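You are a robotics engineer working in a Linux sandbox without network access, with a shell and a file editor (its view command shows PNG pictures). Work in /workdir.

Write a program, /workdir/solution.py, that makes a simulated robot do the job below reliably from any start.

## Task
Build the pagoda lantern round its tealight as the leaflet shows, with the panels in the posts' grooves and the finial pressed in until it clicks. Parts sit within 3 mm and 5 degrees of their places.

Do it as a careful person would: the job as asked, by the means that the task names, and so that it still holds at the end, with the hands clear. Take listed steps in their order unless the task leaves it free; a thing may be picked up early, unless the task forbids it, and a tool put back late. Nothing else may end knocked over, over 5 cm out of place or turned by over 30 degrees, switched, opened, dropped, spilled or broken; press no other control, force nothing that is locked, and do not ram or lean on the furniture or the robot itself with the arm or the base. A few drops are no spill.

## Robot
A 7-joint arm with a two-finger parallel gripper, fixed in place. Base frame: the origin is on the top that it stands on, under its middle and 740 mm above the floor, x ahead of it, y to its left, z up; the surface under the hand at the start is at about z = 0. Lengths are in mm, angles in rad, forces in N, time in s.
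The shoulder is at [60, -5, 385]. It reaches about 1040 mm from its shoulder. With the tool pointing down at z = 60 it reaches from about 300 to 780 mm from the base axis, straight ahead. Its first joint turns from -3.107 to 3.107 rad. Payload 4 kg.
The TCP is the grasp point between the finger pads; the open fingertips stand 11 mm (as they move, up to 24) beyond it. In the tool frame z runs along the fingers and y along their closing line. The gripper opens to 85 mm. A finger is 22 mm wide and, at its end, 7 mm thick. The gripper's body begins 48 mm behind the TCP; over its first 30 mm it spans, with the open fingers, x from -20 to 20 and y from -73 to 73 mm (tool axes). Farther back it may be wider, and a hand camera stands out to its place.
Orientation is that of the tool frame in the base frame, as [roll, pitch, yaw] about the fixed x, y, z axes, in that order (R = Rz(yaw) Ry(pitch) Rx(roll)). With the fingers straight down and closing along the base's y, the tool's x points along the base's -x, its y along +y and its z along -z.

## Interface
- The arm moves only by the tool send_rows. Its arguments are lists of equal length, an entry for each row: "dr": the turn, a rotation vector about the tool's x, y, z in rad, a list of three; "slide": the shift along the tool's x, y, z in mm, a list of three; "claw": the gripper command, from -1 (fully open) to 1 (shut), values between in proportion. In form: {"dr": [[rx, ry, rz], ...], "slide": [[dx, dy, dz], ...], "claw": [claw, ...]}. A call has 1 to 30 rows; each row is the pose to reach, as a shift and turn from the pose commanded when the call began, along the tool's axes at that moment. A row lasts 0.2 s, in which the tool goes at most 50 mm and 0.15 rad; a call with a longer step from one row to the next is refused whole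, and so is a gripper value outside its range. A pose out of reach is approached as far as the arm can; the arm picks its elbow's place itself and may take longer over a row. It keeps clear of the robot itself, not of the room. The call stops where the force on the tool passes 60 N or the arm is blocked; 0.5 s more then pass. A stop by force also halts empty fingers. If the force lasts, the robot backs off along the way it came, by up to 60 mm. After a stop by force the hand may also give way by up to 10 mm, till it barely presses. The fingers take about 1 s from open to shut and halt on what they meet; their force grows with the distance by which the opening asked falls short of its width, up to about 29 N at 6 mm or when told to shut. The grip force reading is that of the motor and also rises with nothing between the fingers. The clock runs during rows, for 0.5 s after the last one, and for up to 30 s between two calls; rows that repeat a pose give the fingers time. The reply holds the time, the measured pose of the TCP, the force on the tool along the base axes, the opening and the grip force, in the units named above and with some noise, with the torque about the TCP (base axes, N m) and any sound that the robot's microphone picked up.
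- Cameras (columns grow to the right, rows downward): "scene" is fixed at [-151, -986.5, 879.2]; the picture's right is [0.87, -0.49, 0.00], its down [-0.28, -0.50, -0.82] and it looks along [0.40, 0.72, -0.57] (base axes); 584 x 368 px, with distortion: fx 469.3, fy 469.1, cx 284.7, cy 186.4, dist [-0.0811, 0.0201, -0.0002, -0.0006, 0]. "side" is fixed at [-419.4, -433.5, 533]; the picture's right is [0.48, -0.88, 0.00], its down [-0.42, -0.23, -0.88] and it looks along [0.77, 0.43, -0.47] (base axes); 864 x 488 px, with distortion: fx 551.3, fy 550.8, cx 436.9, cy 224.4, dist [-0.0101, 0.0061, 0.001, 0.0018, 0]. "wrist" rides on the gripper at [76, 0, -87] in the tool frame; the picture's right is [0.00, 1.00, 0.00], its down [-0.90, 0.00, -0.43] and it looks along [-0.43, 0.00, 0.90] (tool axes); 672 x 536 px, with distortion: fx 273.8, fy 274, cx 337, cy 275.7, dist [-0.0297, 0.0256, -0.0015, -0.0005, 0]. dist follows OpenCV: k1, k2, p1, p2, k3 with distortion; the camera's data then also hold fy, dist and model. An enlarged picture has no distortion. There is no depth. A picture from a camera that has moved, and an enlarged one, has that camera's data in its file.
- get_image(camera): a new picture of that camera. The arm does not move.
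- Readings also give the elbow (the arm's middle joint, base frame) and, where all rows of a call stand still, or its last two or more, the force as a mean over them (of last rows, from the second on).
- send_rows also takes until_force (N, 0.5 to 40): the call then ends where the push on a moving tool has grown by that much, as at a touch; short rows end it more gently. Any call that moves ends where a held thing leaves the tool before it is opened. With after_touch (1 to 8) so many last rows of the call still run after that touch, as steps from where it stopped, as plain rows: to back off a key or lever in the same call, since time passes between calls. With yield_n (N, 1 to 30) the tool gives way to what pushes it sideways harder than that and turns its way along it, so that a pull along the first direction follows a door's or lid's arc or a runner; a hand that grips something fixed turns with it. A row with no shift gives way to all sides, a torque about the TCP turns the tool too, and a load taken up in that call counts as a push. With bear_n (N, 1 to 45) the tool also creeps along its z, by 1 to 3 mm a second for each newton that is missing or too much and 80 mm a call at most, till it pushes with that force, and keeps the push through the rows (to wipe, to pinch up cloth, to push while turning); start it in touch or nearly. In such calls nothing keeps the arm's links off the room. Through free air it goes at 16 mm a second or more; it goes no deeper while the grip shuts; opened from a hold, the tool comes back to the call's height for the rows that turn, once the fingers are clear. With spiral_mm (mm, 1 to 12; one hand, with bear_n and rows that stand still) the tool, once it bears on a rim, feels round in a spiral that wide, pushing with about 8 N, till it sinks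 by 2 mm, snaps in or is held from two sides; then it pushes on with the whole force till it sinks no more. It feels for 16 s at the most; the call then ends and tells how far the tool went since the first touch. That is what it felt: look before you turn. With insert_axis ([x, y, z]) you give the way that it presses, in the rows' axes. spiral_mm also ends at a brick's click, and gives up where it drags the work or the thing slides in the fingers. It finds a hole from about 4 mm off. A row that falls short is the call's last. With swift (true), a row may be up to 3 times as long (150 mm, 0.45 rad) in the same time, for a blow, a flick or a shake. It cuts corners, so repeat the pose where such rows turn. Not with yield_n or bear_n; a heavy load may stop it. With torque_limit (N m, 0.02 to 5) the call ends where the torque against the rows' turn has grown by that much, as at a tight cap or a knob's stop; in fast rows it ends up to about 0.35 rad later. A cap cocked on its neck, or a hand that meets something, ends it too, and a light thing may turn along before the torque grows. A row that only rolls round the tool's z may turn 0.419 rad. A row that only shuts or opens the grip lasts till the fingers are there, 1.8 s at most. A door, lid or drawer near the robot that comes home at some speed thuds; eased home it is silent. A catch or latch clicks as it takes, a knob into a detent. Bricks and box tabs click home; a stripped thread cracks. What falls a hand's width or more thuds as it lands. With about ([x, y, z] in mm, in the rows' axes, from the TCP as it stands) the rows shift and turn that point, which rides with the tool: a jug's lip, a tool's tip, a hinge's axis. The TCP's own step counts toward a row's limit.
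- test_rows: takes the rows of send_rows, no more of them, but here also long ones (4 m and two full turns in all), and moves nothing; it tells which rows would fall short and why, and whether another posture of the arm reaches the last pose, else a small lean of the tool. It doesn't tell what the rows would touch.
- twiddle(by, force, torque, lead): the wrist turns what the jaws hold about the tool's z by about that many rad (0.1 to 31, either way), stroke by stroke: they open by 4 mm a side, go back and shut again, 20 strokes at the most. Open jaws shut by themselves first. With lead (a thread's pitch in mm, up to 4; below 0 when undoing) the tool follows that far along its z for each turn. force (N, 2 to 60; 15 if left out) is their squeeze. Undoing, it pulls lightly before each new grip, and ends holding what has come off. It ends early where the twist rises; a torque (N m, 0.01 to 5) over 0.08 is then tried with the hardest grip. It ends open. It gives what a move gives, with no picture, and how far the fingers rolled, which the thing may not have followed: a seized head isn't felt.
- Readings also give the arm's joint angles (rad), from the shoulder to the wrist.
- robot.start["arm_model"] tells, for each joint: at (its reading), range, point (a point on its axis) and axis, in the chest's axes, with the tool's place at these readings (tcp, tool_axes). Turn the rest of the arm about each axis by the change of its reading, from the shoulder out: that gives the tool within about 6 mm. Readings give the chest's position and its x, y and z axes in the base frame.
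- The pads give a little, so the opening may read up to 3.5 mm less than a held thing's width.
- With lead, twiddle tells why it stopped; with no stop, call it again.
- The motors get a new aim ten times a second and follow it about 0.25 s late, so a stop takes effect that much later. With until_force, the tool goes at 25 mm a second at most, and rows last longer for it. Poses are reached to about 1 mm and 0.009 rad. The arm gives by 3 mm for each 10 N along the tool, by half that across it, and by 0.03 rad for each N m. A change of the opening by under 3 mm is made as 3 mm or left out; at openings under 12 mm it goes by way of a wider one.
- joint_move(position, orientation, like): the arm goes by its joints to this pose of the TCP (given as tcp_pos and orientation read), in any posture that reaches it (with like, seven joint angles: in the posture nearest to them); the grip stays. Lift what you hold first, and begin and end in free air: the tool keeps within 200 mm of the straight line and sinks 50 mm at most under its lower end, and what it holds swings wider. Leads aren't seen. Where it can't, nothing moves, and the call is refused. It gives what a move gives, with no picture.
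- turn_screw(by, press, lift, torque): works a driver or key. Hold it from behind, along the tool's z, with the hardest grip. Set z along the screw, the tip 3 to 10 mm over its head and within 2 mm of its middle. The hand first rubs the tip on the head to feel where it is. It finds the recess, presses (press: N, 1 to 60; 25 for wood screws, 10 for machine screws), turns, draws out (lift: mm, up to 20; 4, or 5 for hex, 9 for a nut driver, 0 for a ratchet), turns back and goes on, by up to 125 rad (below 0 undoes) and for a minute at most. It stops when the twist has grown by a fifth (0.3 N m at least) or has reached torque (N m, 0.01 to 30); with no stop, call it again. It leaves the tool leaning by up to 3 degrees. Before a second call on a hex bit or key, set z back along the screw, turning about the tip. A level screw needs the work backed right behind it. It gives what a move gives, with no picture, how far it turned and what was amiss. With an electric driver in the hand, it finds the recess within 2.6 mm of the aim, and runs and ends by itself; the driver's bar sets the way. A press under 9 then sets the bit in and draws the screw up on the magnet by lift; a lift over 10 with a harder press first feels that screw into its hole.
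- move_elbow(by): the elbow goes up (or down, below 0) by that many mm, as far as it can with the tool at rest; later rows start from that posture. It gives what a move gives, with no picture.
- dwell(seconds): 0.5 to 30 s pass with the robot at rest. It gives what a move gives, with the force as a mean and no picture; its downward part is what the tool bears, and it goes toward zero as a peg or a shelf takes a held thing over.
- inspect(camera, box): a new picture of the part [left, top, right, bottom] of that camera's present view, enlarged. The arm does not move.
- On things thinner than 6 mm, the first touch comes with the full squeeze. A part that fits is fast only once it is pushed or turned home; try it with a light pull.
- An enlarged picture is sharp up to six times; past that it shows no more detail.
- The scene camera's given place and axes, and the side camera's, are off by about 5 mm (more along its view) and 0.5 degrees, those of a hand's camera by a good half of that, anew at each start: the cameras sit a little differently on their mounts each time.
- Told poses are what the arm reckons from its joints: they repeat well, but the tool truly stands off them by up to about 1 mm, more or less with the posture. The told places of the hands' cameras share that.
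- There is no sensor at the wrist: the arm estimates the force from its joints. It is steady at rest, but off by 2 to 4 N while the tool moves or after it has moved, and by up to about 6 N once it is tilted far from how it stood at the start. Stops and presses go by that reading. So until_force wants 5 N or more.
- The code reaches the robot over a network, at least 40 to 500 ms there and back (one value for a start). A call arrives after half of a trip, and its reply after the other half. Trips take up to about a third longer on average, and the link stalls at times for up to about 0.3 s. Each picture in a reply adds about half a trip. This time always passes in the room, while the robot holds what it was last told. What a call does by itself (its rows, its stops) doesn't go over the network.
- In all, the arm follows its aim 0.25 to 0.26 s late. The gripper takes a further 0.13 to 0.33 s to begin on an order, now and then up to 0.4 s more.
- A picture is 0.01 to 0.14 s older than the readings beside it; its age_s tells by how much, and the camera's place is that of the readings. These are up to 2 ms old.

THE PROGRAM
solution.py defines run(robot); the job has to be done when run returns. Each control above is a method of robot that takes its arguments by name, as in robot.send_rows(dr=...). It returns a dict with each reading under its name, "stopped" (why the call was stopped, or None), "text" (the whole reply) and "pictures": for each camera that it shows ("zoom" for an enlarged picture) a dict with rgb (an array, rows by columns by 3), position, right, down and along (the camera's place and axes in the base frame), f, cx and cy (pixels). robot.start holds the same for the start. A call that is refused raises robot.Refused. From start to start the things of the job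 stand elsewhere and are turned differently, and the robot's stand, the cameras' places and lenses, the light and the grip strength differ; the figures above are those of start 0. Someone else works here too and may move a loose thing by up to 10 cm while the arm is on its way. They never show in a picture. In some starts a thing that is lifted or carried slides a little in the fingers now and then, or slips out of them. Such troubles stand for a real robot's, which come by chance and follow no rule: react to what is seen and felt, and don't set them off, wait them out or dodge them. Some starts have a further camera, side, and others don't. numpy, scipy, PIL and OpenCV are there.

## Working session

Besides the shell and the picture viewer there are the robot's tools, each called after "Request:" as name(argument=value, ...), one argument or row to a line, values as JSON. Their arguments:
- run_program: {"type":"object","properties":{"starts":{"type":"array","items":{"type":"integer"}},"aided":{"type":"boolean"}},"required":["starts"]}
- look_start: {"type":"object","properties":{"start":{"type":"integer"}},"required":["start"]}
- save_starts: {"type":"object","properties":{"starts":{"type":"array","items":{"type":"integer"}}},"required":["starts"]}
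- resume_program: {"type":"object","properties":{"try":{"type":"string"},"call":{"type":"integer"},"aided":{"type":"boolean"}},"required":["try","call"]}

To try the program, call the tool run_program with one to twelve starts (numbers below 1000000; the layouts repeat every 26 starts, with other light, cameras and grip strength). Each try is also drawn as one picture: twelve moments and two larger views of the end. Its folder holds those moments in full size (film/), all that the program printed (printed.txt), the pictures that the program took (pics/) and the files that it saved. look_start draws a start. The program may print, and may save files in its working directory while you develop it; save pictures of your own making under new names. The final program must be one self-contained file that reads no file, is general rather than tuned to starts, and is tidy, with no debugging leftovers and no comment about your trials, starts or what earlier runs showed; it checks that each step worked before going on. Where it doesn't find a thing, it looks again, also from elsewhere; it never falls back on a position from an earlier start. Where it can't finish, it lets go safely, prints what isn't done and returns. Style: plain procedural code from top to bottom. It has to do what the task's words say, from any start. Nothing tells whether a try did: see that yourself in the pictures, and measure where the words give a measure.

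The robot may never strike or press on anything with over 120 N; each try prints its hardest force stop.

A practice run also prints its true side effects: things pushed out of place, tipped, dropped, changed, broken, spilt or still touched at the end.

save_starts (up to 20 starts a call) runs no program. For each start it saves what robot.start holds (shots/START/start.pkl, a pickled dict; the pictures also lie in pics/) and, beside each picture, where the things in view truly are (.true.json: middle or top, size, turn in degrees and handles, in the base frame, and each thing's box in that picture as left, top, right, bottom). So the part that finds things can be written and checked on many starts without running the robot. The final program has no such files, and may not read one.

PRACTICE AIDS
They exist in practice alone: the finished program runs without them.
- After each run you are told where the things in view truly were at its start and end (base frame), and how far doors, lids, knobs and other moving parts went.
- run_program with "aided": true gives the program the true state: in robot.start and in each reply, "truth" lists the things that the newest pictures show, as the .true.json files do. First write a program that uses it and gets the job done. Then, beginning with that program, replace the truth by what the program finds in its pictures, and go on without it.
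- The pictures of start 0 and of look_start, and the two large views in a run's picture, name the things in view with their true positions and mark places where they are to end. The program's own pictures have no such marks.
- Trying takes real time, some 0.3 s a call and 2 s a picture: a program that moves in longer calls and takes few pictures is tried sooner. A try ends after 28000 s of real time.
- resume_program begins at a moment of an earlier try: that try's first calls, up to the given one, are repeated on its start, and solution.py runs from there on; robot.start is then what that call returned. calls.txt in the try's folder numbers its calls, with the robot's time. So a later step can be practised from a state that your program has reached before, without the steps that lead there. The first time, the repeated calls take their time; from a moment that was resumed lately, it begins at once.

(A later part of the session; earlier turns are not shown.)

View /workdir/out/a.png

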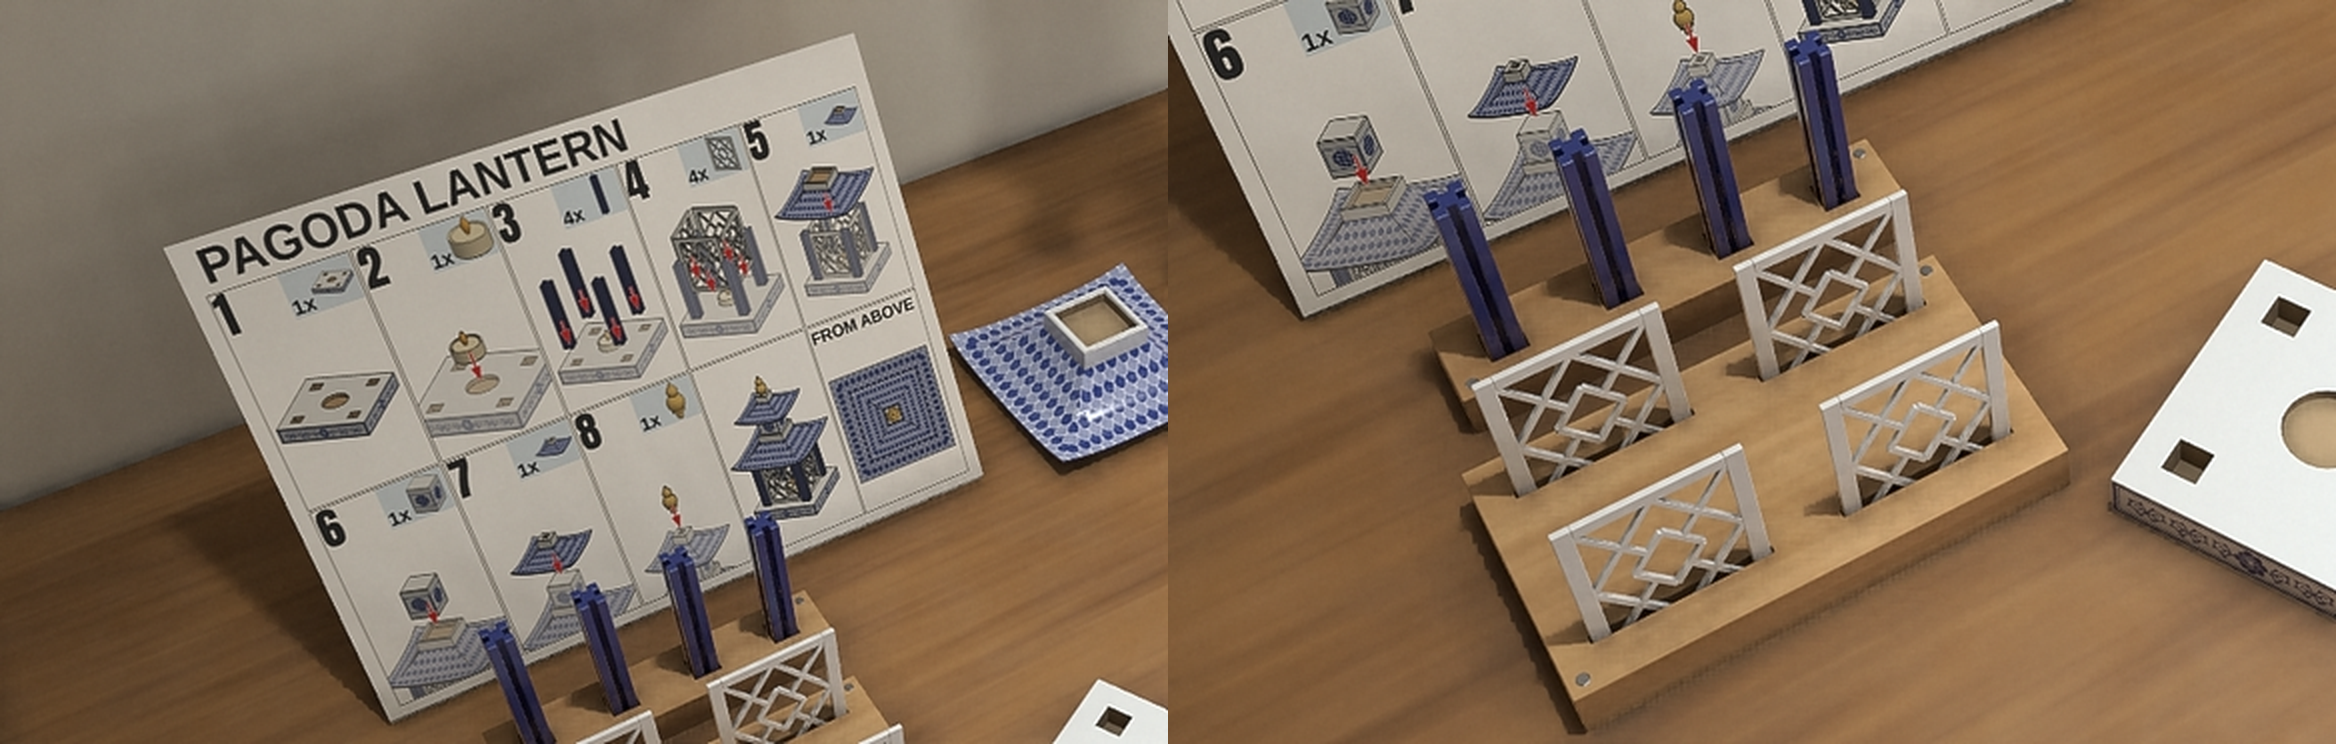

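```bash
cd /workdir; cat > dev/lib0.py <<'EOF'
import numpy as np, cv2, pickle, time
from scipy.spatial.transform import Rotation as Rot

S = {}

def skew(v):
    return np.array([[0, -v[2], v[1]], [v[2], 0, -v[0]], [-v[1], v[0], 0.0]])

def load_arm(start):
    m = start['arm_model']
    ax = np.array(m['axis']); ax /= np.linalg.norm(ax, axis=1)[:, None]
    chest = np.array(start['chest position'])
    S['arm'] = dict(at=np.array(m['at']), lo=np.array(m['range'])[:, 0], hi=np.array(m['range'])[:, 1],
                    point=np.array(m['point']) + chest, axis=ax, K=np.array([skew(a) for a in ax]),
                    tcp=np.array(m['tcp']) + chest, R=Rot.from_matrix(np.array(m['tool_axes']).T).as_matrix())

def fk(q):
    A = S['arm']; q = np.atleast_2d(q); n = len(q)
    R = np.tile(np.eye(3), (n, 1, 1)); t = np.zeros((n, 3))
    pts = np.zeros((n, 7, 3)); axes = np.zeros((n, 7, 3))
    for j in range(7):
        pts[:, j] = R @ A['point'][j] + t; axes[:, j] = R @ A['axis'][j]
        d = (q[:, j] - A['at'][j])[:, None, None]
        R = R @ (np.eye(3) + np.sin(d) * A['K'][j] + (1 - np.cos(d)) * (A['K'][j] @ A['K'][j]))
        t = pts[:, j] - R @ A['point'][j]
    return R @ A['tcp'] + t, R @ A['R'], pts, axes

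def ik(p, R, q0=None, margin=0.03, iters=40):
    A = S['arm']; p = np.atleast_2d(p).astype(float); R = R.reshape(-1, 3, 3); n = len(p)
    if q0 is None:
        w = p - 309.5 * R[:, :, 2] - A['point'][1]
        d = np.clip(np.linalg.norm(w, axis=1), 250, 730)
        q = np.zeros((n, 7)); q[:, 0] = np.arctan2(w[:, 1], w[:, 0])
        q[:, 3] = np.arccos((d * d - 421 ** 2 - 314 ** 2) / (2 * 421 * 314))
        q[:, 1] = np.arccos(w[:, 2] / np.linalg.norm(w, axis=1)) - np.arcsin(314 * np.sin(q[:, 3]) / d)
        out = R[:, 0, 2] * np.cos(q[:, 0]) + R[:, 1, 2] * np.sin(q[:, 0])
        q[:, 5] = np.arctan2(out, R[:, 2, 2]) % (2 * np.pi) - q[:, 1] - q[:, 3]
        R0 = fk(q); M = R0[1].transpose(0, 2, 1) @ R
        sign = np.sign(R0[3][0, 6] @ R0[1][0, :, 2])
        q[:, 6] = sign * np.arctan2(M[:, 1, 0] - M[:, 0, 1], M[:, 0, 0] + M[:, 1, 1])
    else:
        q = np.broadcast_to(q0, (n, 7)).copy()
    lo, hi = A['lo'] + margin, A['hi'] - margin
    q = np.clip(q, lo, hi)
    for it in range(iters):
        tp, tR, pts, axes = fk(q)
        e = np.hstack([(p - tp) / 300, Rot.from_matrix(R @ tR.transpose(0, 2, 1)).as_rotvec()])
        J = np.concatenate([np.cross(axes, tp[:, None] - pts) / 300, axes], axis=2).transpose(0, 2, 1)
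        Ji = J.transpose(0, 2, 1) @ np.linalg.inv(J @ J.transpose(0, 2, 1) + 1e-3 * np.eye(6))
        pull = np.zeros((n, 7))
        if it < iters - 12 and q0 is None:
            pull[:, 2] = -0.4 * q[:, 2]; pull[:, 4] = -0.1 * q[:, 4]
        dq = (Ji @ (e - (J @ pull[..., None])[..., 0])[..., None])[..., 0] + pull
        dq *= np.minimum(1, 0.4 / (np.abs(dq).max(axis=1) + 1e-9))[:, None]
        q = np.clip(q + dq, lo, hi)
    return q, np.linalg.norm(e, axis=1) * 300

def note(r):
    S['r'] = r
    S['p'] = np.array(r['tcp_pos'], float)
    S['R'] = Rot.from_euler('xyz', r['orientation']).as_matrix()
    S['q'] = np.array(r['joint angles'])
    return r

def down(yaw, lean=0.0):
    """tool down; tool x points along yaw (deg); lean>0 tips the fingers toward -x(tool)"""
    yaw, lean = np.radians(yaw), np.radians(lean)
    c, s = np.cos(yaw), np.sin(yaw)
    R = np.array([[c, s, 0], [s, -c, 0], [0, 0, -1.0]])
    return R @ Rot.from_euler('y', -lean).as_matrix()

def go(p, R=None, claw=None, step=40.0, hold=0, **kw):
    robot = S['robot']
    R = S['R'] if R is None else R
    if claw is not None: S['claw'] = claw
    for _ in range(5):
        d = S['R'].T @ (np.array(p, float) - S['p'])
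        w = Rot.from_matrix(S['R'].T @ R).as_rotvec()
        n = int(max(1, np.ceil(np.linalg.norm(d) / step), np.ceil(np.linalg.norm(w) / 0.14)))
        m = min(n, 30 - hold)
        f = [(i + 1) / n for i in range(m)] + [m / n] * hold
        r = note(robot.send_rows(dr=[(w * k).tolist() for k in f], slide=[(d * k).tolist() for k in f], claw=[S['claw']] * len(f), **kw))
        if m == n or r['stopped']: break
    return r

def grip(c, n=1):
    S['claw'] = c
    return note(S['robot'].send_rows(dr=[[0, 0, 0]] * n, slide=[[0, 0, 0]] * n, claw=[c] * n))

def jump(p, R):
    q, e = ik(p, R)
    try:
        r = note(S['robot'].joint_move(position=[float(v) for v in p], orientation=Rot.from_matrix(R).as_euler('xyz').tolist(), like=q[0].tolist()))
    except S['robot'].Refused as x:
        print('REFUSED', p, x, q.round(2), e); return None
    print('jump', np.round(p), 'ikerr %.2f' % e[0], 'dq', (S['q'] - q[0]).round(2), 'dp', (S['p'] - p).round(1), 'fk', (fk(S['q'])[0][0] - S['p']).round(1), 't', r['clock'], r['stopped'])
    return r

CAM = np.array([76, 0, -87.0])
def view(target, dist, yaw, lean):
    """tool pose with the wrist camera's axis on target; lean=-25.5 looks straight down"""
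    R = down(yaw, lean)
    return np.array(target, float) - dist * (R @ np.array([-0.43, 0, 0.903])) - R @ CAM, R

def zoom(k=2.0, c=(337, 275.7), cam='wrist', size=(672, 536)):
    w, h = size[0] / k / 2, size[1] / k / 2
    cx = min(max(c[0], w), size[0] - w); cy = min(max(c[1], h), size[1] - h)
    return S['robot'].inspect(camera=cam, box=[int(cx - w), int(cy - h), int(cx + w), int(cy + h)])['pictures']['zoom']

def show(r, tag=''):
    print(tag, 't', r['clock'], r['tcp_pos'], r['orientation'], 'F', r['wrist_force'], 'gap', r['finger_gap'], r['grasp_force'], r['stopped'], r['joint angles'])

def begin(robot):
    S['robot'] = robot; S['claw'] = -1.0
    note(robot.start); load_arm(robot.start)

def thing(name, r=None):
    return [t for t in (r or S['robot'].start)['truth'] if name in t['name']]
EOF
cat > dev/t1.py <<'EOF'
exec(open('dev/lib0.py').read())
np.set_printoptions(suppress=True, linewidth=160)
s=pickle.load(open('shots/21/start.pkl','rb')); load_arm(s)
p,R,pts,ax=fk(np.zeros(7)); print(p.round(1),R.round(3),pts.round(1),ax.round(3))
for i in range(0,26,4):
    o=pickle.load(open(f'shots/{i}/start.pkl','rb'))
    print((fk(np.array(o['joint angles']))[0][0]-o['tcp_pos']).round(1))
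for x in (250,280,310,350,500,700,780,800):
    t=time.time(); print(x,*[v.round(2) for v in ik([x,0,60],down(90))],time.time()-t)
for y in (0,90,170,180,190,270): print(y, ik([500,0,60],down(y))[0].round(2))
EOF
python3 dev/t1.py
```

```text
[[  60.1    1.1 1429.7]] [[[-1. -0.  0.]
  [ 0. -1.  0.]
  [ 0.  0.  1.]]] [[[  60.1   -0.1  256.7]
  [  60.1   -5.5  385. ]
  [  60.1  -11.9  595.4]
  [  60.1   -5.5  805.8]
  [  60.1    0.9 1014.3]
  [  60.1    1.  1120.2]
  [  60.1    1.2 1287.7]]] [[[ 0.  0.  1.]
  [-0.  1.  0.]
  [-0.  0. -1.]
  [ 0.  1.  0.]
  [-0.  0. -1.]
  [ 0.  1. -0.]
  [-0. -0. -1.]]]
[0.2 0.2 0. ]
[-0.2  0.2  0.1]
[-0.2 -0.6 -0.3]
[ 0.4 -0.4  0.4]
[-0.2 -0.2 -0.3]
[-0.4  0.4  0.5]
[0.3 0.3 0.5]
250 [[-0.02  0.81 -0.01  2.5  -0.02 -0.37  1.6 ]] [138.] 0.012871980667114258
280 [[-0.01  0.81 -0.    2.5  -0.01 -0.27  1.58]] [71.12] 0.011529207229614258
310 [[-0.    0.79  0.    2.5   0.   -0.16  1.57]] [5.08] 0.012037515640258789
350 [[-0.    0.78  0.    2.38  0.   -0.02  1.57]] [0.] 0.018810749053955078
500 [[-0.    0.86 -0.    1.89  0.    0.4   1.57]] [0.] 0.012523889541625977
700 [[-0.    1.16 -0.    1.04 -0.    0.94  1.57]] [0.] 0.011585712432861328
780 [[-0.    1.42 -0.    0.41 -0.    1.31  1.57]] [0.] 0.0119781494140625
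800 [[-0.    1.62  0.03  0.06 -0.03  1.6   1.57]] [76.26] 0.013562917709350586
0 [[-0.    0.86 -0.    1.89  0.    0.4   0.  ]]
90 [[-0.    0.86 -0.    1.89  0.    0.4   1.57]]
170 [[-0.    0.86 -0.    1.89  0.    0.4   2.97]]
180 [[-0.05  0.86 -0.07  1.88  0.13  0.4   3.02]]
190 [[-0.    0.86 -0.    1.89  0.    0.4  -2.96]]
270 [[-0.    0.86 -0.    1.89  0.    0.4  -1.57]]
```

```bash
cd /workdir; cat dev/lib0.py > solution.py; cat >> solution.py <<'EOF'

def shot(target, dist, yaw, lean, k):
    p, R = view(target, dist, yaw, lean)
    up = np.array([*S['p'][:2], max(S['p'][2], 220)])
    if up[2] > S['p'][2] + 1: go(up)
    if jump(np.array([*p[:2], max(p[2], 220)]), R) is None: return
    go(p, R, hold=2); show(S['r'])
    return zoom(k)

def run(robot):
    begin(robot)
    c = lambda n, z: [*thing(n)[0]['centre'][:2], z]
    shot(c('plinth', 24), 200, 164 - 90, -25.5, 1.9)
    shot(c('plinth', 24), 200, 164 - 90, 10, 1.9)
    shot(c('tealight', 20), 190, 60, 10, 5)
    shot(c('finial', 10), 190, 90, -25.5, 5)
    shot(c('finial', 10), 190, -137 + 270, 15, 5)
    shot(c('large', 50), 200, 46 + 90, -25.5, 1.7)
    shot(c('large', 50), 200, 46 + 90, 20, 1.7)
    shot(c('upper', 40), 190, 90, 10, 4)
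    shot(c('small', 40), 200, 33, -25.5, 2.4)
    shot(c('small', 40), 200, 33, 20, 2.4)
    shot([660, 173, 124], 180, 135, -25.5, 6)
    shot([660, 173, 80], 220, 135 + 45, 15, 2.5)
    shot([572, 310, 80], 220, 135, 20, 2.5)
    shot([290, -280, 10], 300, 90, -10, 2.5)
EOF
```

```text
(no output)
```

Request:
run_program(
  starts=[21],
  aided=true,
)

```text
start 21: the program ran to its end; ended at 101 s after 52 calls; force stops 0; side effects: none; picture: runs/005_start21/film.png
truly, at the start (base frame, mm): lantern plinth middle [412.0, 248.0, 12.0], turned 164.0 degrees; battery tealight middle [311.0, -203.0, 17.0], turned -49.0 degrees; grooved post middle [775.0, 287.0, 66.0], turned -135.0 degrees; fretwork panel middle [651.0, 390.0, 57.0], turned -135.0 degrees; grooved post middle [737.0, 249.0, 66.0], turned -135.0 degrees; fretwork panel middle [572.0, 310.0, 57.0], turned -135.0 degrees; grooved post middle [699.0, 211.0, 66.0], turned -135.0 degrees; fretwork panel middle [708.0, 333.0, 57.0], turned -135.0 degrees; grooved post middle [660.0, 173.0, 66.0], turned -135.0 degrees; fretwork panel middle [629.0, 254.0, 57.0], turned -135.0 degrees; large roof middle [525.0, -132.0, 27.0], turned 46.0 degrees; upper storey middle [453.0, -265.0, 25.0], turned -178.0 degrees; small roof middle [141.0, -335.0, 23.0], turned -147.0 degrees; brass finial middle [267.0, -161.0, 10.0], turned -137.0 degrees
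truly, at the end (base frame, mm): lantern plinth middle [412.0, 248.0, 12.0], turned 164.0 degrees; battery tealight middle [311.0, -203.0, 17.0], turned -49.0 degrees; grooved post middle [771.0, 291.0, 66.0], turned -135.0 degrees; fretwork panel middle [651.0, 390.0, 57.0], turned -135.0 degrees; grooved post middle [733.0, 252.0, 66.0], turned -135.0 degrees; fretwork panel middle [572.0, 310.0, 57.0], turned -135.0 degrees; grooved post middle [695.0, 214.0, 66.0], turned -135.0 degrees; fretwork panel middle [708.0, 333.0, 57.0], turned -135.0 degrees; grooved post middle [657.0, 176.0, 66.0], turned -135.0 degrees; fretwork panel middle [629.0, 254.0, 57.0], turned -135.0 degrees; large roof middle [525.0, -132.0, 27.0], turned 46.0 degrees; upper storey middle [453.0, -265.0, 25.0], turned -178.0 degrees; small roof middle [141.0, -335.0, 23.0], turned -147.0 degrees; brass finial middle [267.0, -161.0, 10.0], turned -137.0 degrees; white bead middle [-39.0, -351.0, 17.0], turned 135.0 degrees; green bead middle [-73.0, -317.0, 17.0], turned 135.0 degrees
  0.31  0.22  2.59]] [98.67596413]
jump [ 547. -154.  220.] ikerr 0.00 dq [-0.01  0.   -0.03 -0.    0.02  0.   -0.02] dp [ 0.1 -0.6 -0.3] fk [-0.7 -0.5 -0.5] t 41.8 None
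 t 43.4 [547.6, -153.1, 139.1] [-3.14, -0.447, 2.377] F [-1.1, 0.4, 0.8] gap 85.1 0.0 None [-0.428, 1.07, -0.063, 1.07, -0.105, 1.419, 2.801]
jump [ 495. -103.  220.] ikerr 0.00 dq [-0.01 -0.   -0.01  0.    0.02  0.   -0.03] dp [-0.6  0.  -0.1] fk [0.3 0.1 0.3] t 49.2 None
 t 50.8 [495.2, -103.7, 135.2] [-3.14, 0.349, 2.379] F [1.6, -0.3, 0.3] gap 85.1 0.0 None [0.113, 0.653, 0.278, 2.154, 0.559, 0.094, 1.915]
jump [ 453. -245.  220.] ikerr 0.00 dq [-0.02 -0.   -0.02 -0.    0.02  0.   -0.02] dp [-0.4 -0.6 -0.3] fk [ 0.3 -0.5  1.2] t 54.2 None
 t 55.8 [452.9, -244.5, 122.9] [-3.14, 0.173, 1.576] F [0.9, 0.9, 0.2] gap 85.1 0.0 None [-0.421, 0.724, 0.052, 1.89, 0.272, 0.466, 1.794]
jump [ 115. -352.  220.] ikerr 0.00 dq [-0.01  0.   -0.01 -0.01  0.01  0.   -0.  ] dp [-0.2 -0.2 -0.1] fk [-0.3 -0.5  0.5] t 61.4 None
 t 63.0 [114.7, -351.9, 128.6] [-3.141, -0.44, 0.571] F [-0.1, 1.6, 2.8] gap 85.1 0.2 None [-1.765, 0.759, -0.086, 1.929, -0.394, 0.784, 2.592]
jump [ 176. -312.  220.] ikerr 0.00 dq [ 0.01  0.    0.01 -0.   -0.    0.   -0.  ] dp [ 0.1  0.1 -0.1] fk [-0.1 -0.3  0.2] t 69.4 None
 t 71.0 [175.9, -312.6, 125.1] [-3.141, 0.344, 0.581] F [0.4, 0.2, 1.8] gap 85.1 0.0 None [-0.745, 0.646, 0.215, 2.267, 0.693, 0.34, 0.833]
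jump [682. 151. 220.] ikerr 0.00 dq [-0.    0.01 -0.03 -0.03  0.02  0.01 -0.01] dp [ 0.7 -0.1  0.4] fk [ 0.4 -0.9  0.4] t 78.2 None
 t 79.4 [681.2, 150.7, 192.5] [-3.14, -0.446, 2.356] F [-0.4, 0.1, 2.0] gap 85.1 0.3 None [0.063, 1.3, -0.091, 0.356, -0.257, 1.772, 2.241]
jump [613. 173. 220.] ikerr 0.00 dq [-0.   -0.   -0.    0.01 -0.   -0.01  0.  ] dp [-0.6 -0.5 -0.4] fk [-0.2  0.8  0.1] t 84.8 None
 t 86.1 [613.9, 173.5, 183.8] [3.138, 0.264, 3.14] F [1.2, 0.0, 2.5] gap 85.1 0.0 None [0.367, 0.719, 0.03, 1.62, 0.127, 0.557, 2.695]
jump [533. 349. 220.] ikerr 0.00 dq [ 0.01 -0.    0.02  0.   -0.02 -0.01  0.01] dp [ 0.1 -0.2 -0.5] fk [ 0.3 -0.9 -0.2] t 91.7 None
 t 93.1 [532.6, 349.4, 178.9] [3.141, 0.347, 2.356] F [0.2, 0.6, -1.2] gap 85.1 0.1 None [0.862, 0.881, 0.091, 1.307, 0.333, 0.986, 1.363]
jump [ 290. -260.  220.] ikerr 0.00 dq [-0.    0.    0.   -0.   -0.    0.01  0.01] dp [-0.2 -0.2  0.2] fk [ 0.1 -0.3  0.4] t 99.7 None
 t 100.9 [290.5, -259.6, 199.8] [3.138, -0.17, 1.567] F [-0.4, 0.7, 1.8] gap 85.1 0.1 None [-0.953, 0.49, -0.016, 2.005, -0.136, 0.785, 2.608]
```

```bash
cd /workdir; cat > dev/sheet.py <<'EOF'
import sys, glob
from PIL import Image, ImageDraw
# usage: sheet.py out cols width files...
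out, cols, w = sys.argv[1], int(sys.argv[2]), int(sys.argv[3]); fs = sys.argv[4:]
ims = [Image.open(f).convert('RGB') for f in fs]
ims = [im.resize((w, int(im.height * w / im.width)), Image.LANCZOS) for im in ims]
h = max(im.height for im in ims)
W = Image.new('RGB', (cols * w, h * ((len(ims) + cols - 1) // cols)))
for i, (im, f) in enumerate(zip(ims, fs)):
    ImageDraw.Draw(im).text((3, 3), '/'.join(f.split('/')[-3::2]), fill=(255, 255, 0))
    W.paste(im, (i % cols * w, i // cols * h))
W.save(out)
EOF
grep -a -B1 -A3 REFUSED runs/005_start21/printed.txt | cut -c1-400; ls runs/005_start21/pics/*zoom.png; f=(runs/005_start21/pics/*zoom.png); python3 dev/sheet.py out/a.png 3 672 ${f[@]:0:6};  python3 dev/sheet.py out/b.png 3 672 ${f[@]:6:7}
```

```text
 t 36.7 [266.8, -192.7, 89.1] [3.142, -0.446, 1.571] F [-1.8, 1.7, 0.6] gap 85.1 0.1 None [-1.131, 0.831, -0.171, 2.065, -0.19, 0.639, 2.737]
REFUSED [ 248.3172661  -140.96522074  220.        ] it found no way there; nothing moved [[-0.58  0.03 -0.02  2.5   0.31  0.22  2.59]] [98.67596413]
jump [ 547. -154.  220.] ikerr 0.00 dq [-0.01  0.   -0.03 -0.    0.02  0.   -0.02] dp [ 0.1 -0.6 -0.3] fk [-0.7 -0.5 -0.5] t 41.8 None
 t 43.4 [547.6, -153.1, 139.1] [-3.14, -0.447, 2.377] F [-1.1, 0.4, 0.8] gap 85.1 0.0 None [-0.428, 1.07, -0.063, 1.07, -0.105, 1.419, 2.801]
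jump [ 495. -103.  220.] ikerr 0.00 dq [-0.01 -0.   -0.01  0.    0.02  0.   -0.03] dp [-0.6  0.  -0.1] fk [0.3 0.1 0.3] t 49.2 None
runs/005_start21/pics/004_zoom.png
runs/005_start21/pics/009_zoom.png
runs/005_start21/pics/014_zoom.png
runs/005_start21/pics/019_zoom.png
runs/005_start21/pics/025_zoom.png
runs/005_start21/pics/030_zoom.png
runs/005_start21/pics/035_zoom.png
runs/005_start21/pics/040_zoom.png
runs/005_start21/pics/045_zoom.png
runs/005_start21/pics/050_zoom.png
runs/005_start21/pics/055_zoom.png
runs/005_start21/pics/060_zoom.png
runs/005_start21/pics/065_zoom.png
```

View /workdir/out/a.png

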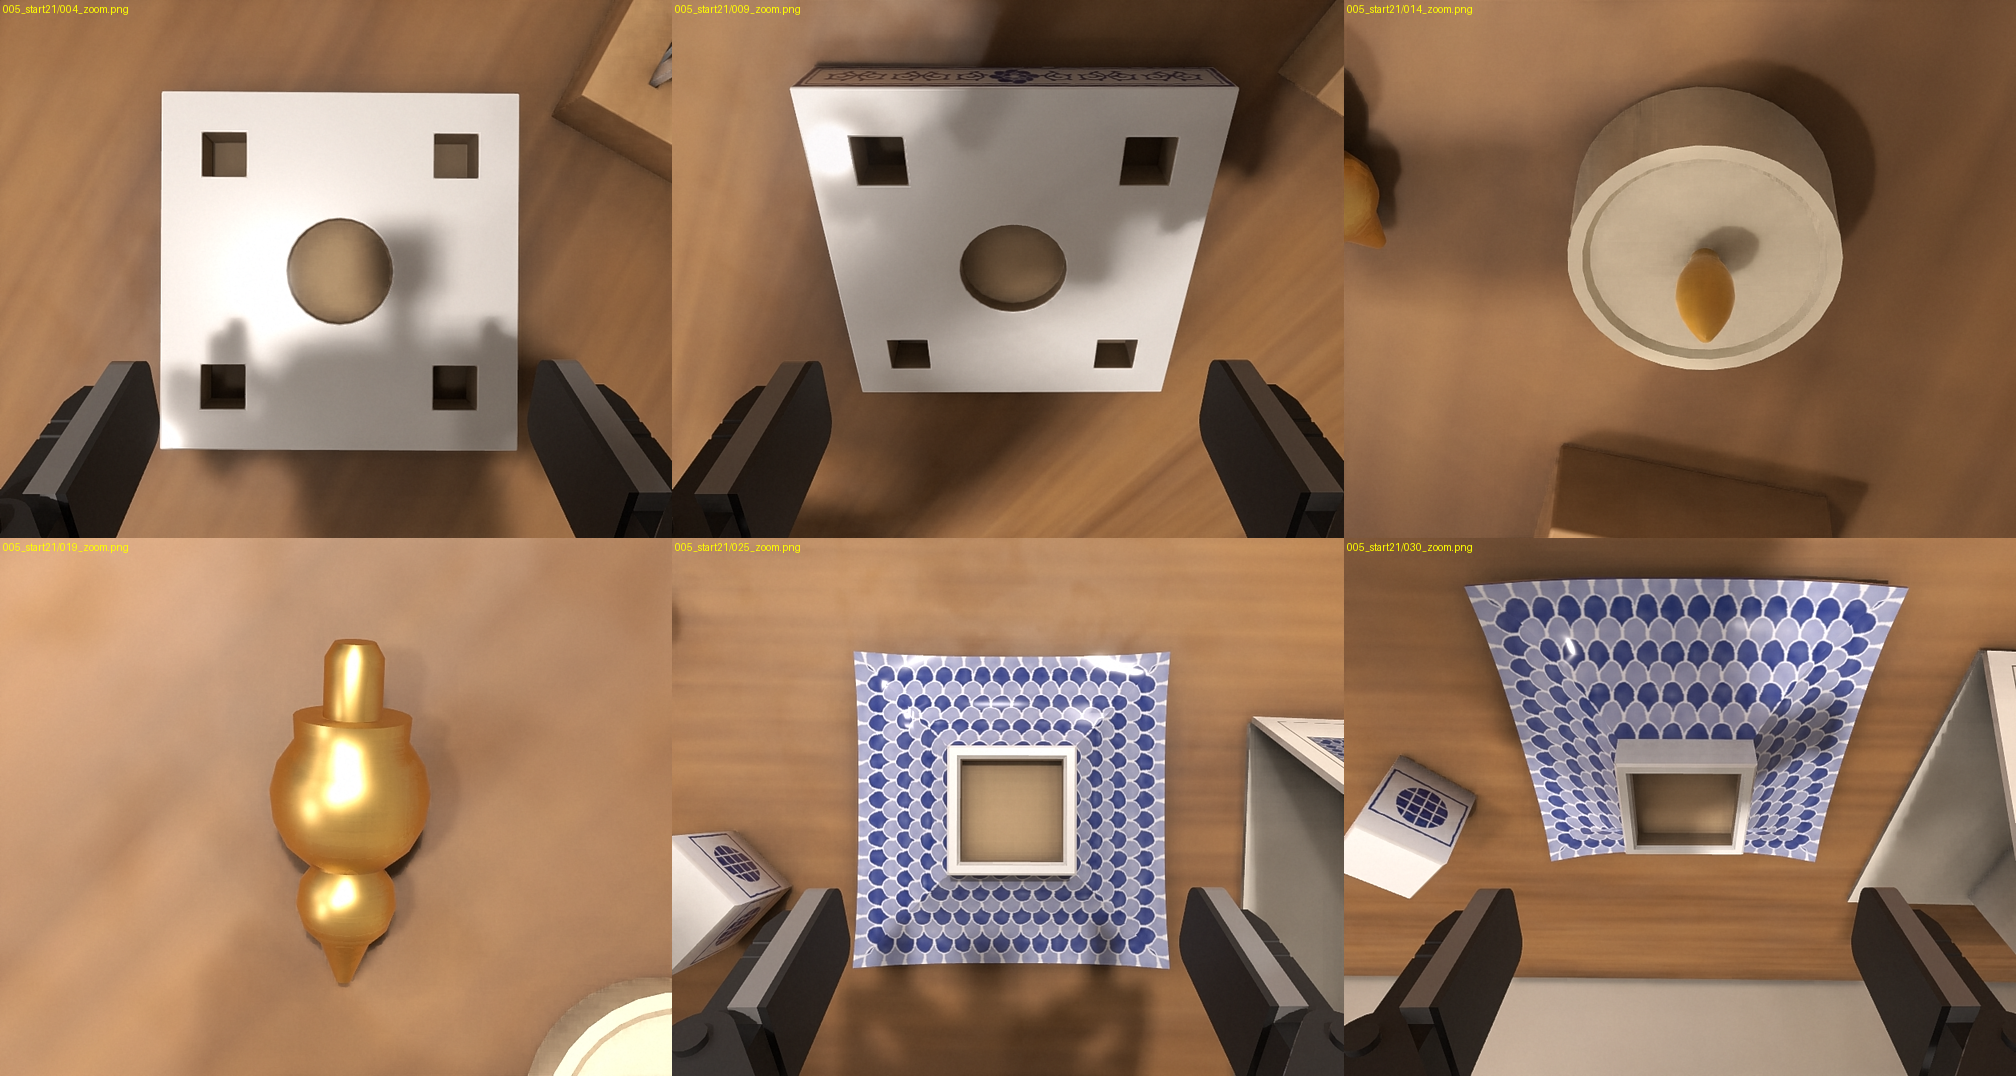

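View /workdir/out/b.png

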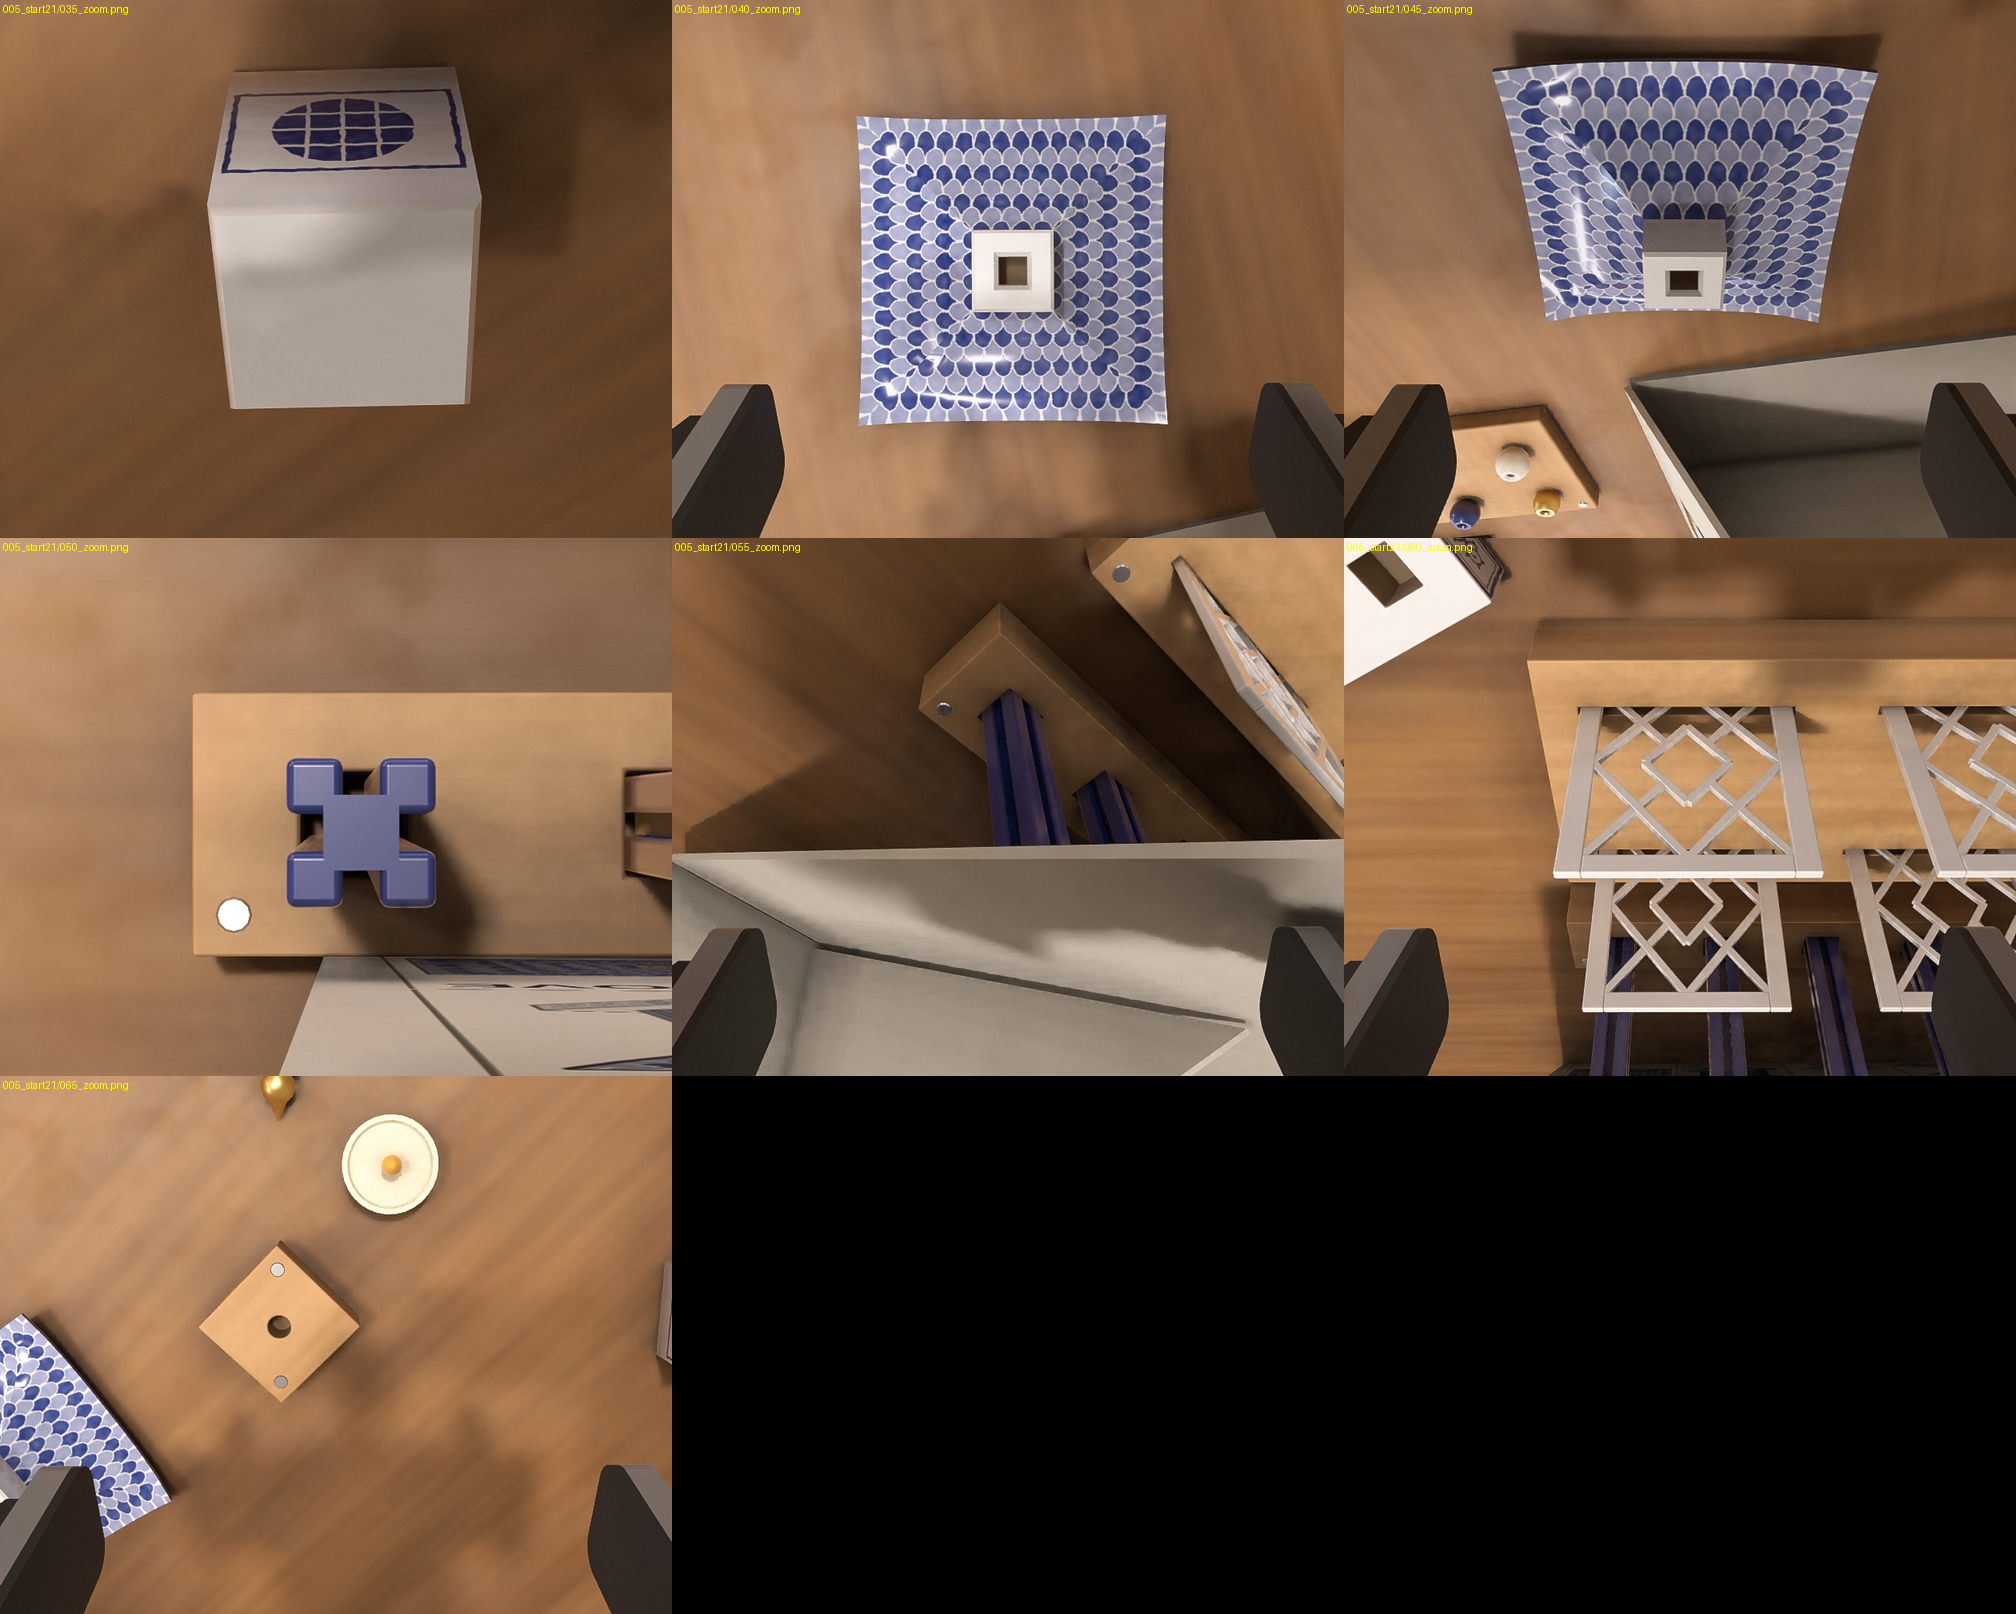

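View /workdir/runs/005_start21/film.png

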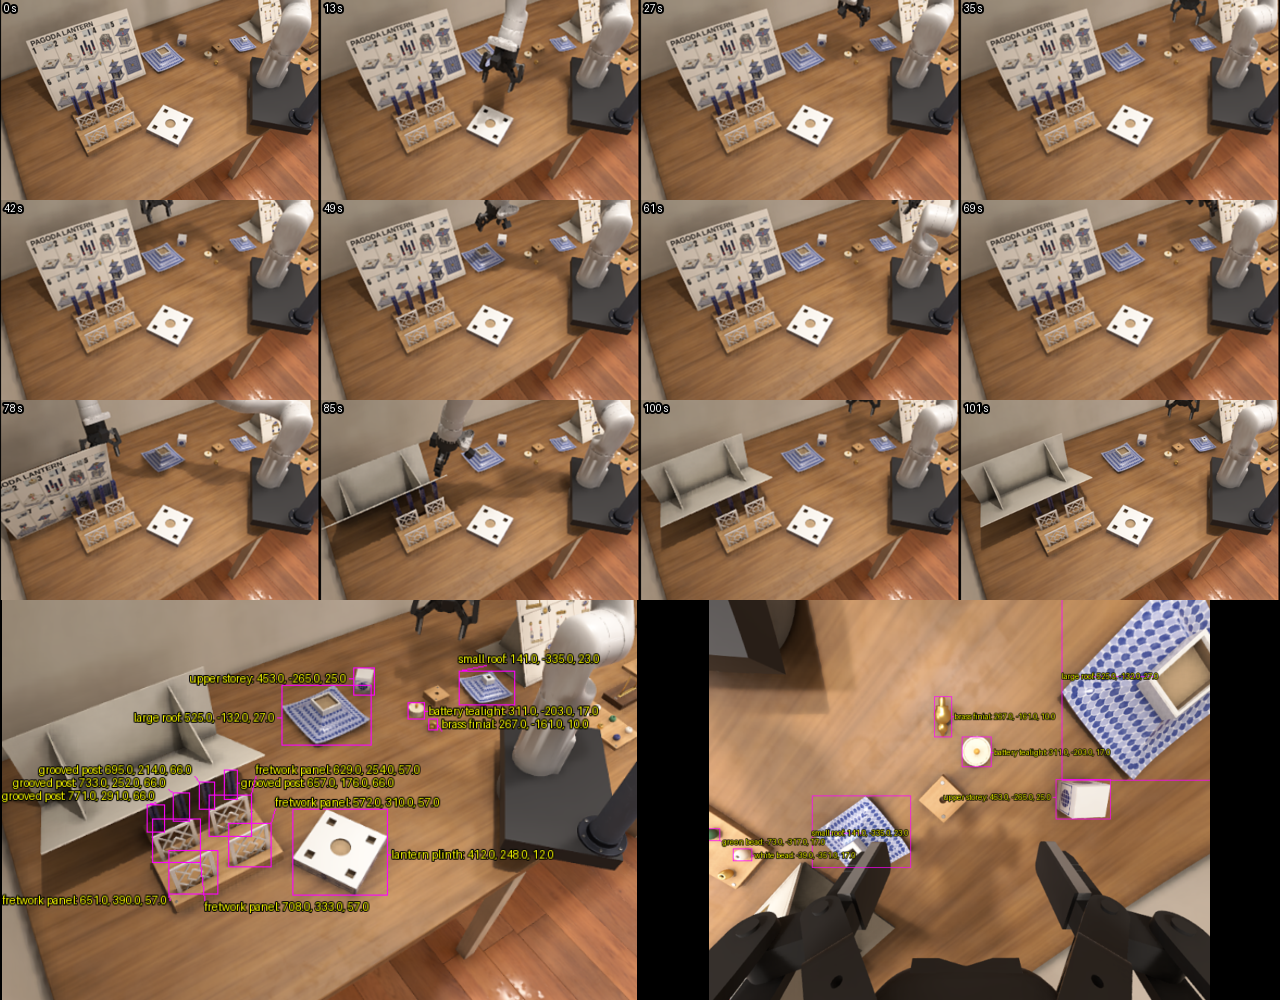

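```bash
cd /workdir
cat dev/lib0.py > solution.py; cat >> solution.py <<'EOF'

def px(cam, P):
    c = S['robot'].start['pictures'][cam]
    d = np.array(P) - c['position']
    return c['cx'] + c['f'] * (d @ c['right']) / (d @ c['along']), c['cy'] + c['f'] * (d @ c['down']) / (d @ c['along'])

def ext(cam, P, k):
    c = S['robot'].start['pictures'][cam]
    return zoom(k, px(cam, P), cam, c['rgb'].shape[1::-1])

def run(robot):
    begin(robot)
    side = robot.start['pictures']['side']; print(side['position'], side['f'])
    jump(np.array([400, -150, 330.]), down(60))
    for c in (-1, -0.5, 0, 0.3, 0.6, 0.8, 0.9, 1, 0.8, 0.6, 0, -1):
        r = grip(c); print('claw', c, r['finger_gap'], r['grasp_force'], r['clock'])
        r = grip(c, 3); print('   then', r['finger_gap'], r['grasp_force'], r['clock'])
    # small steps
    for d in ([0,0,0], [0.3,0,0], [0.3,0,0], [0.3,0,0], [0.3,0,0], [-0.5,0,0], [-0.5,0,0], [0,0.5,0], [0,0.5,0], [0,-1,0], [0,0,1], [0,0,-1], [0,0,0],[5,0,0],[0,0,0],[-5,0,0],[0,0,0]):
        p0, R0 = S['p'], S['R']
        r = note(robot.send_rows(dr=[[0,0,0]]*2, slide=[d]*2, claw=[-1]*2))
        print('step', d, (R0.T @ (S['p'] - p0)).round(1), (1000 * Rot.from_matrix(R0.T @ S['R']).as_rotvec()).round(0), r['wrist_force'])
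    for name, zg, w in (('large', 55 + 5, 50), ('upper', 50, 42), ('small', 45 + 10, 24)):
        t = thing(name)[0]
        az = np.degrees(np.arctan2(t['centre'][1], t['centre'][0] - 60))
        yaw = min((t['yaw'] + 90 * k for k in range(-4, 5)), key=lambda y: abs(y - az - 0))
        p = np.array([*t['centre'][:2], zg]); R = down(yaw)
        jump(np.array([*p[:2], 330]), R)
        go(p + [0, 0, 30], R, claw=1 - (w + 24) / 42.5)
        go(p, R, step=10, until_force=10); show(S['r'], name)
        zoom(1.5)
        grip(1); show(grip(1, 3), 'gripped')
        pg = S['p'].copy()
        go(p + [0, 0, 60], R, step=20, hold=3); show(S['r'], 'lifted')
        zoom(1.2); ext('side', S['p'] - [0, 0, 20], 5)
        go([*p[:2], 380], R)
        P = np.array([330, -230, 400.]); v = side['position'] - P; v /= np.linalg.norm(v)
        R2 = down(np.degrees(np.arctan2(v[1], v[0])), -55)
        if jump(P, R2):
            show(S['r']); ext('side', S['p'] + 30 * S['R'][:, 2], 5)
            go(P, down(np.degrees(np.arctan2(v[1], v[0])), -10), hold=2); ext('side', S['p'] + 30 * S['R'][:, 2], 5)
        jump(np.array([*p[:2], 380]), R)
        go(pg + [0, 0, 15], R); go(pg - [0, 0, 2], R, step=5, until_force=6); show(S['r'], 'set')
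        grip(1 - (w + 24) / 42.5)
        go([*p[:2], 330], R)
EOF
```

```text
(no output)
```

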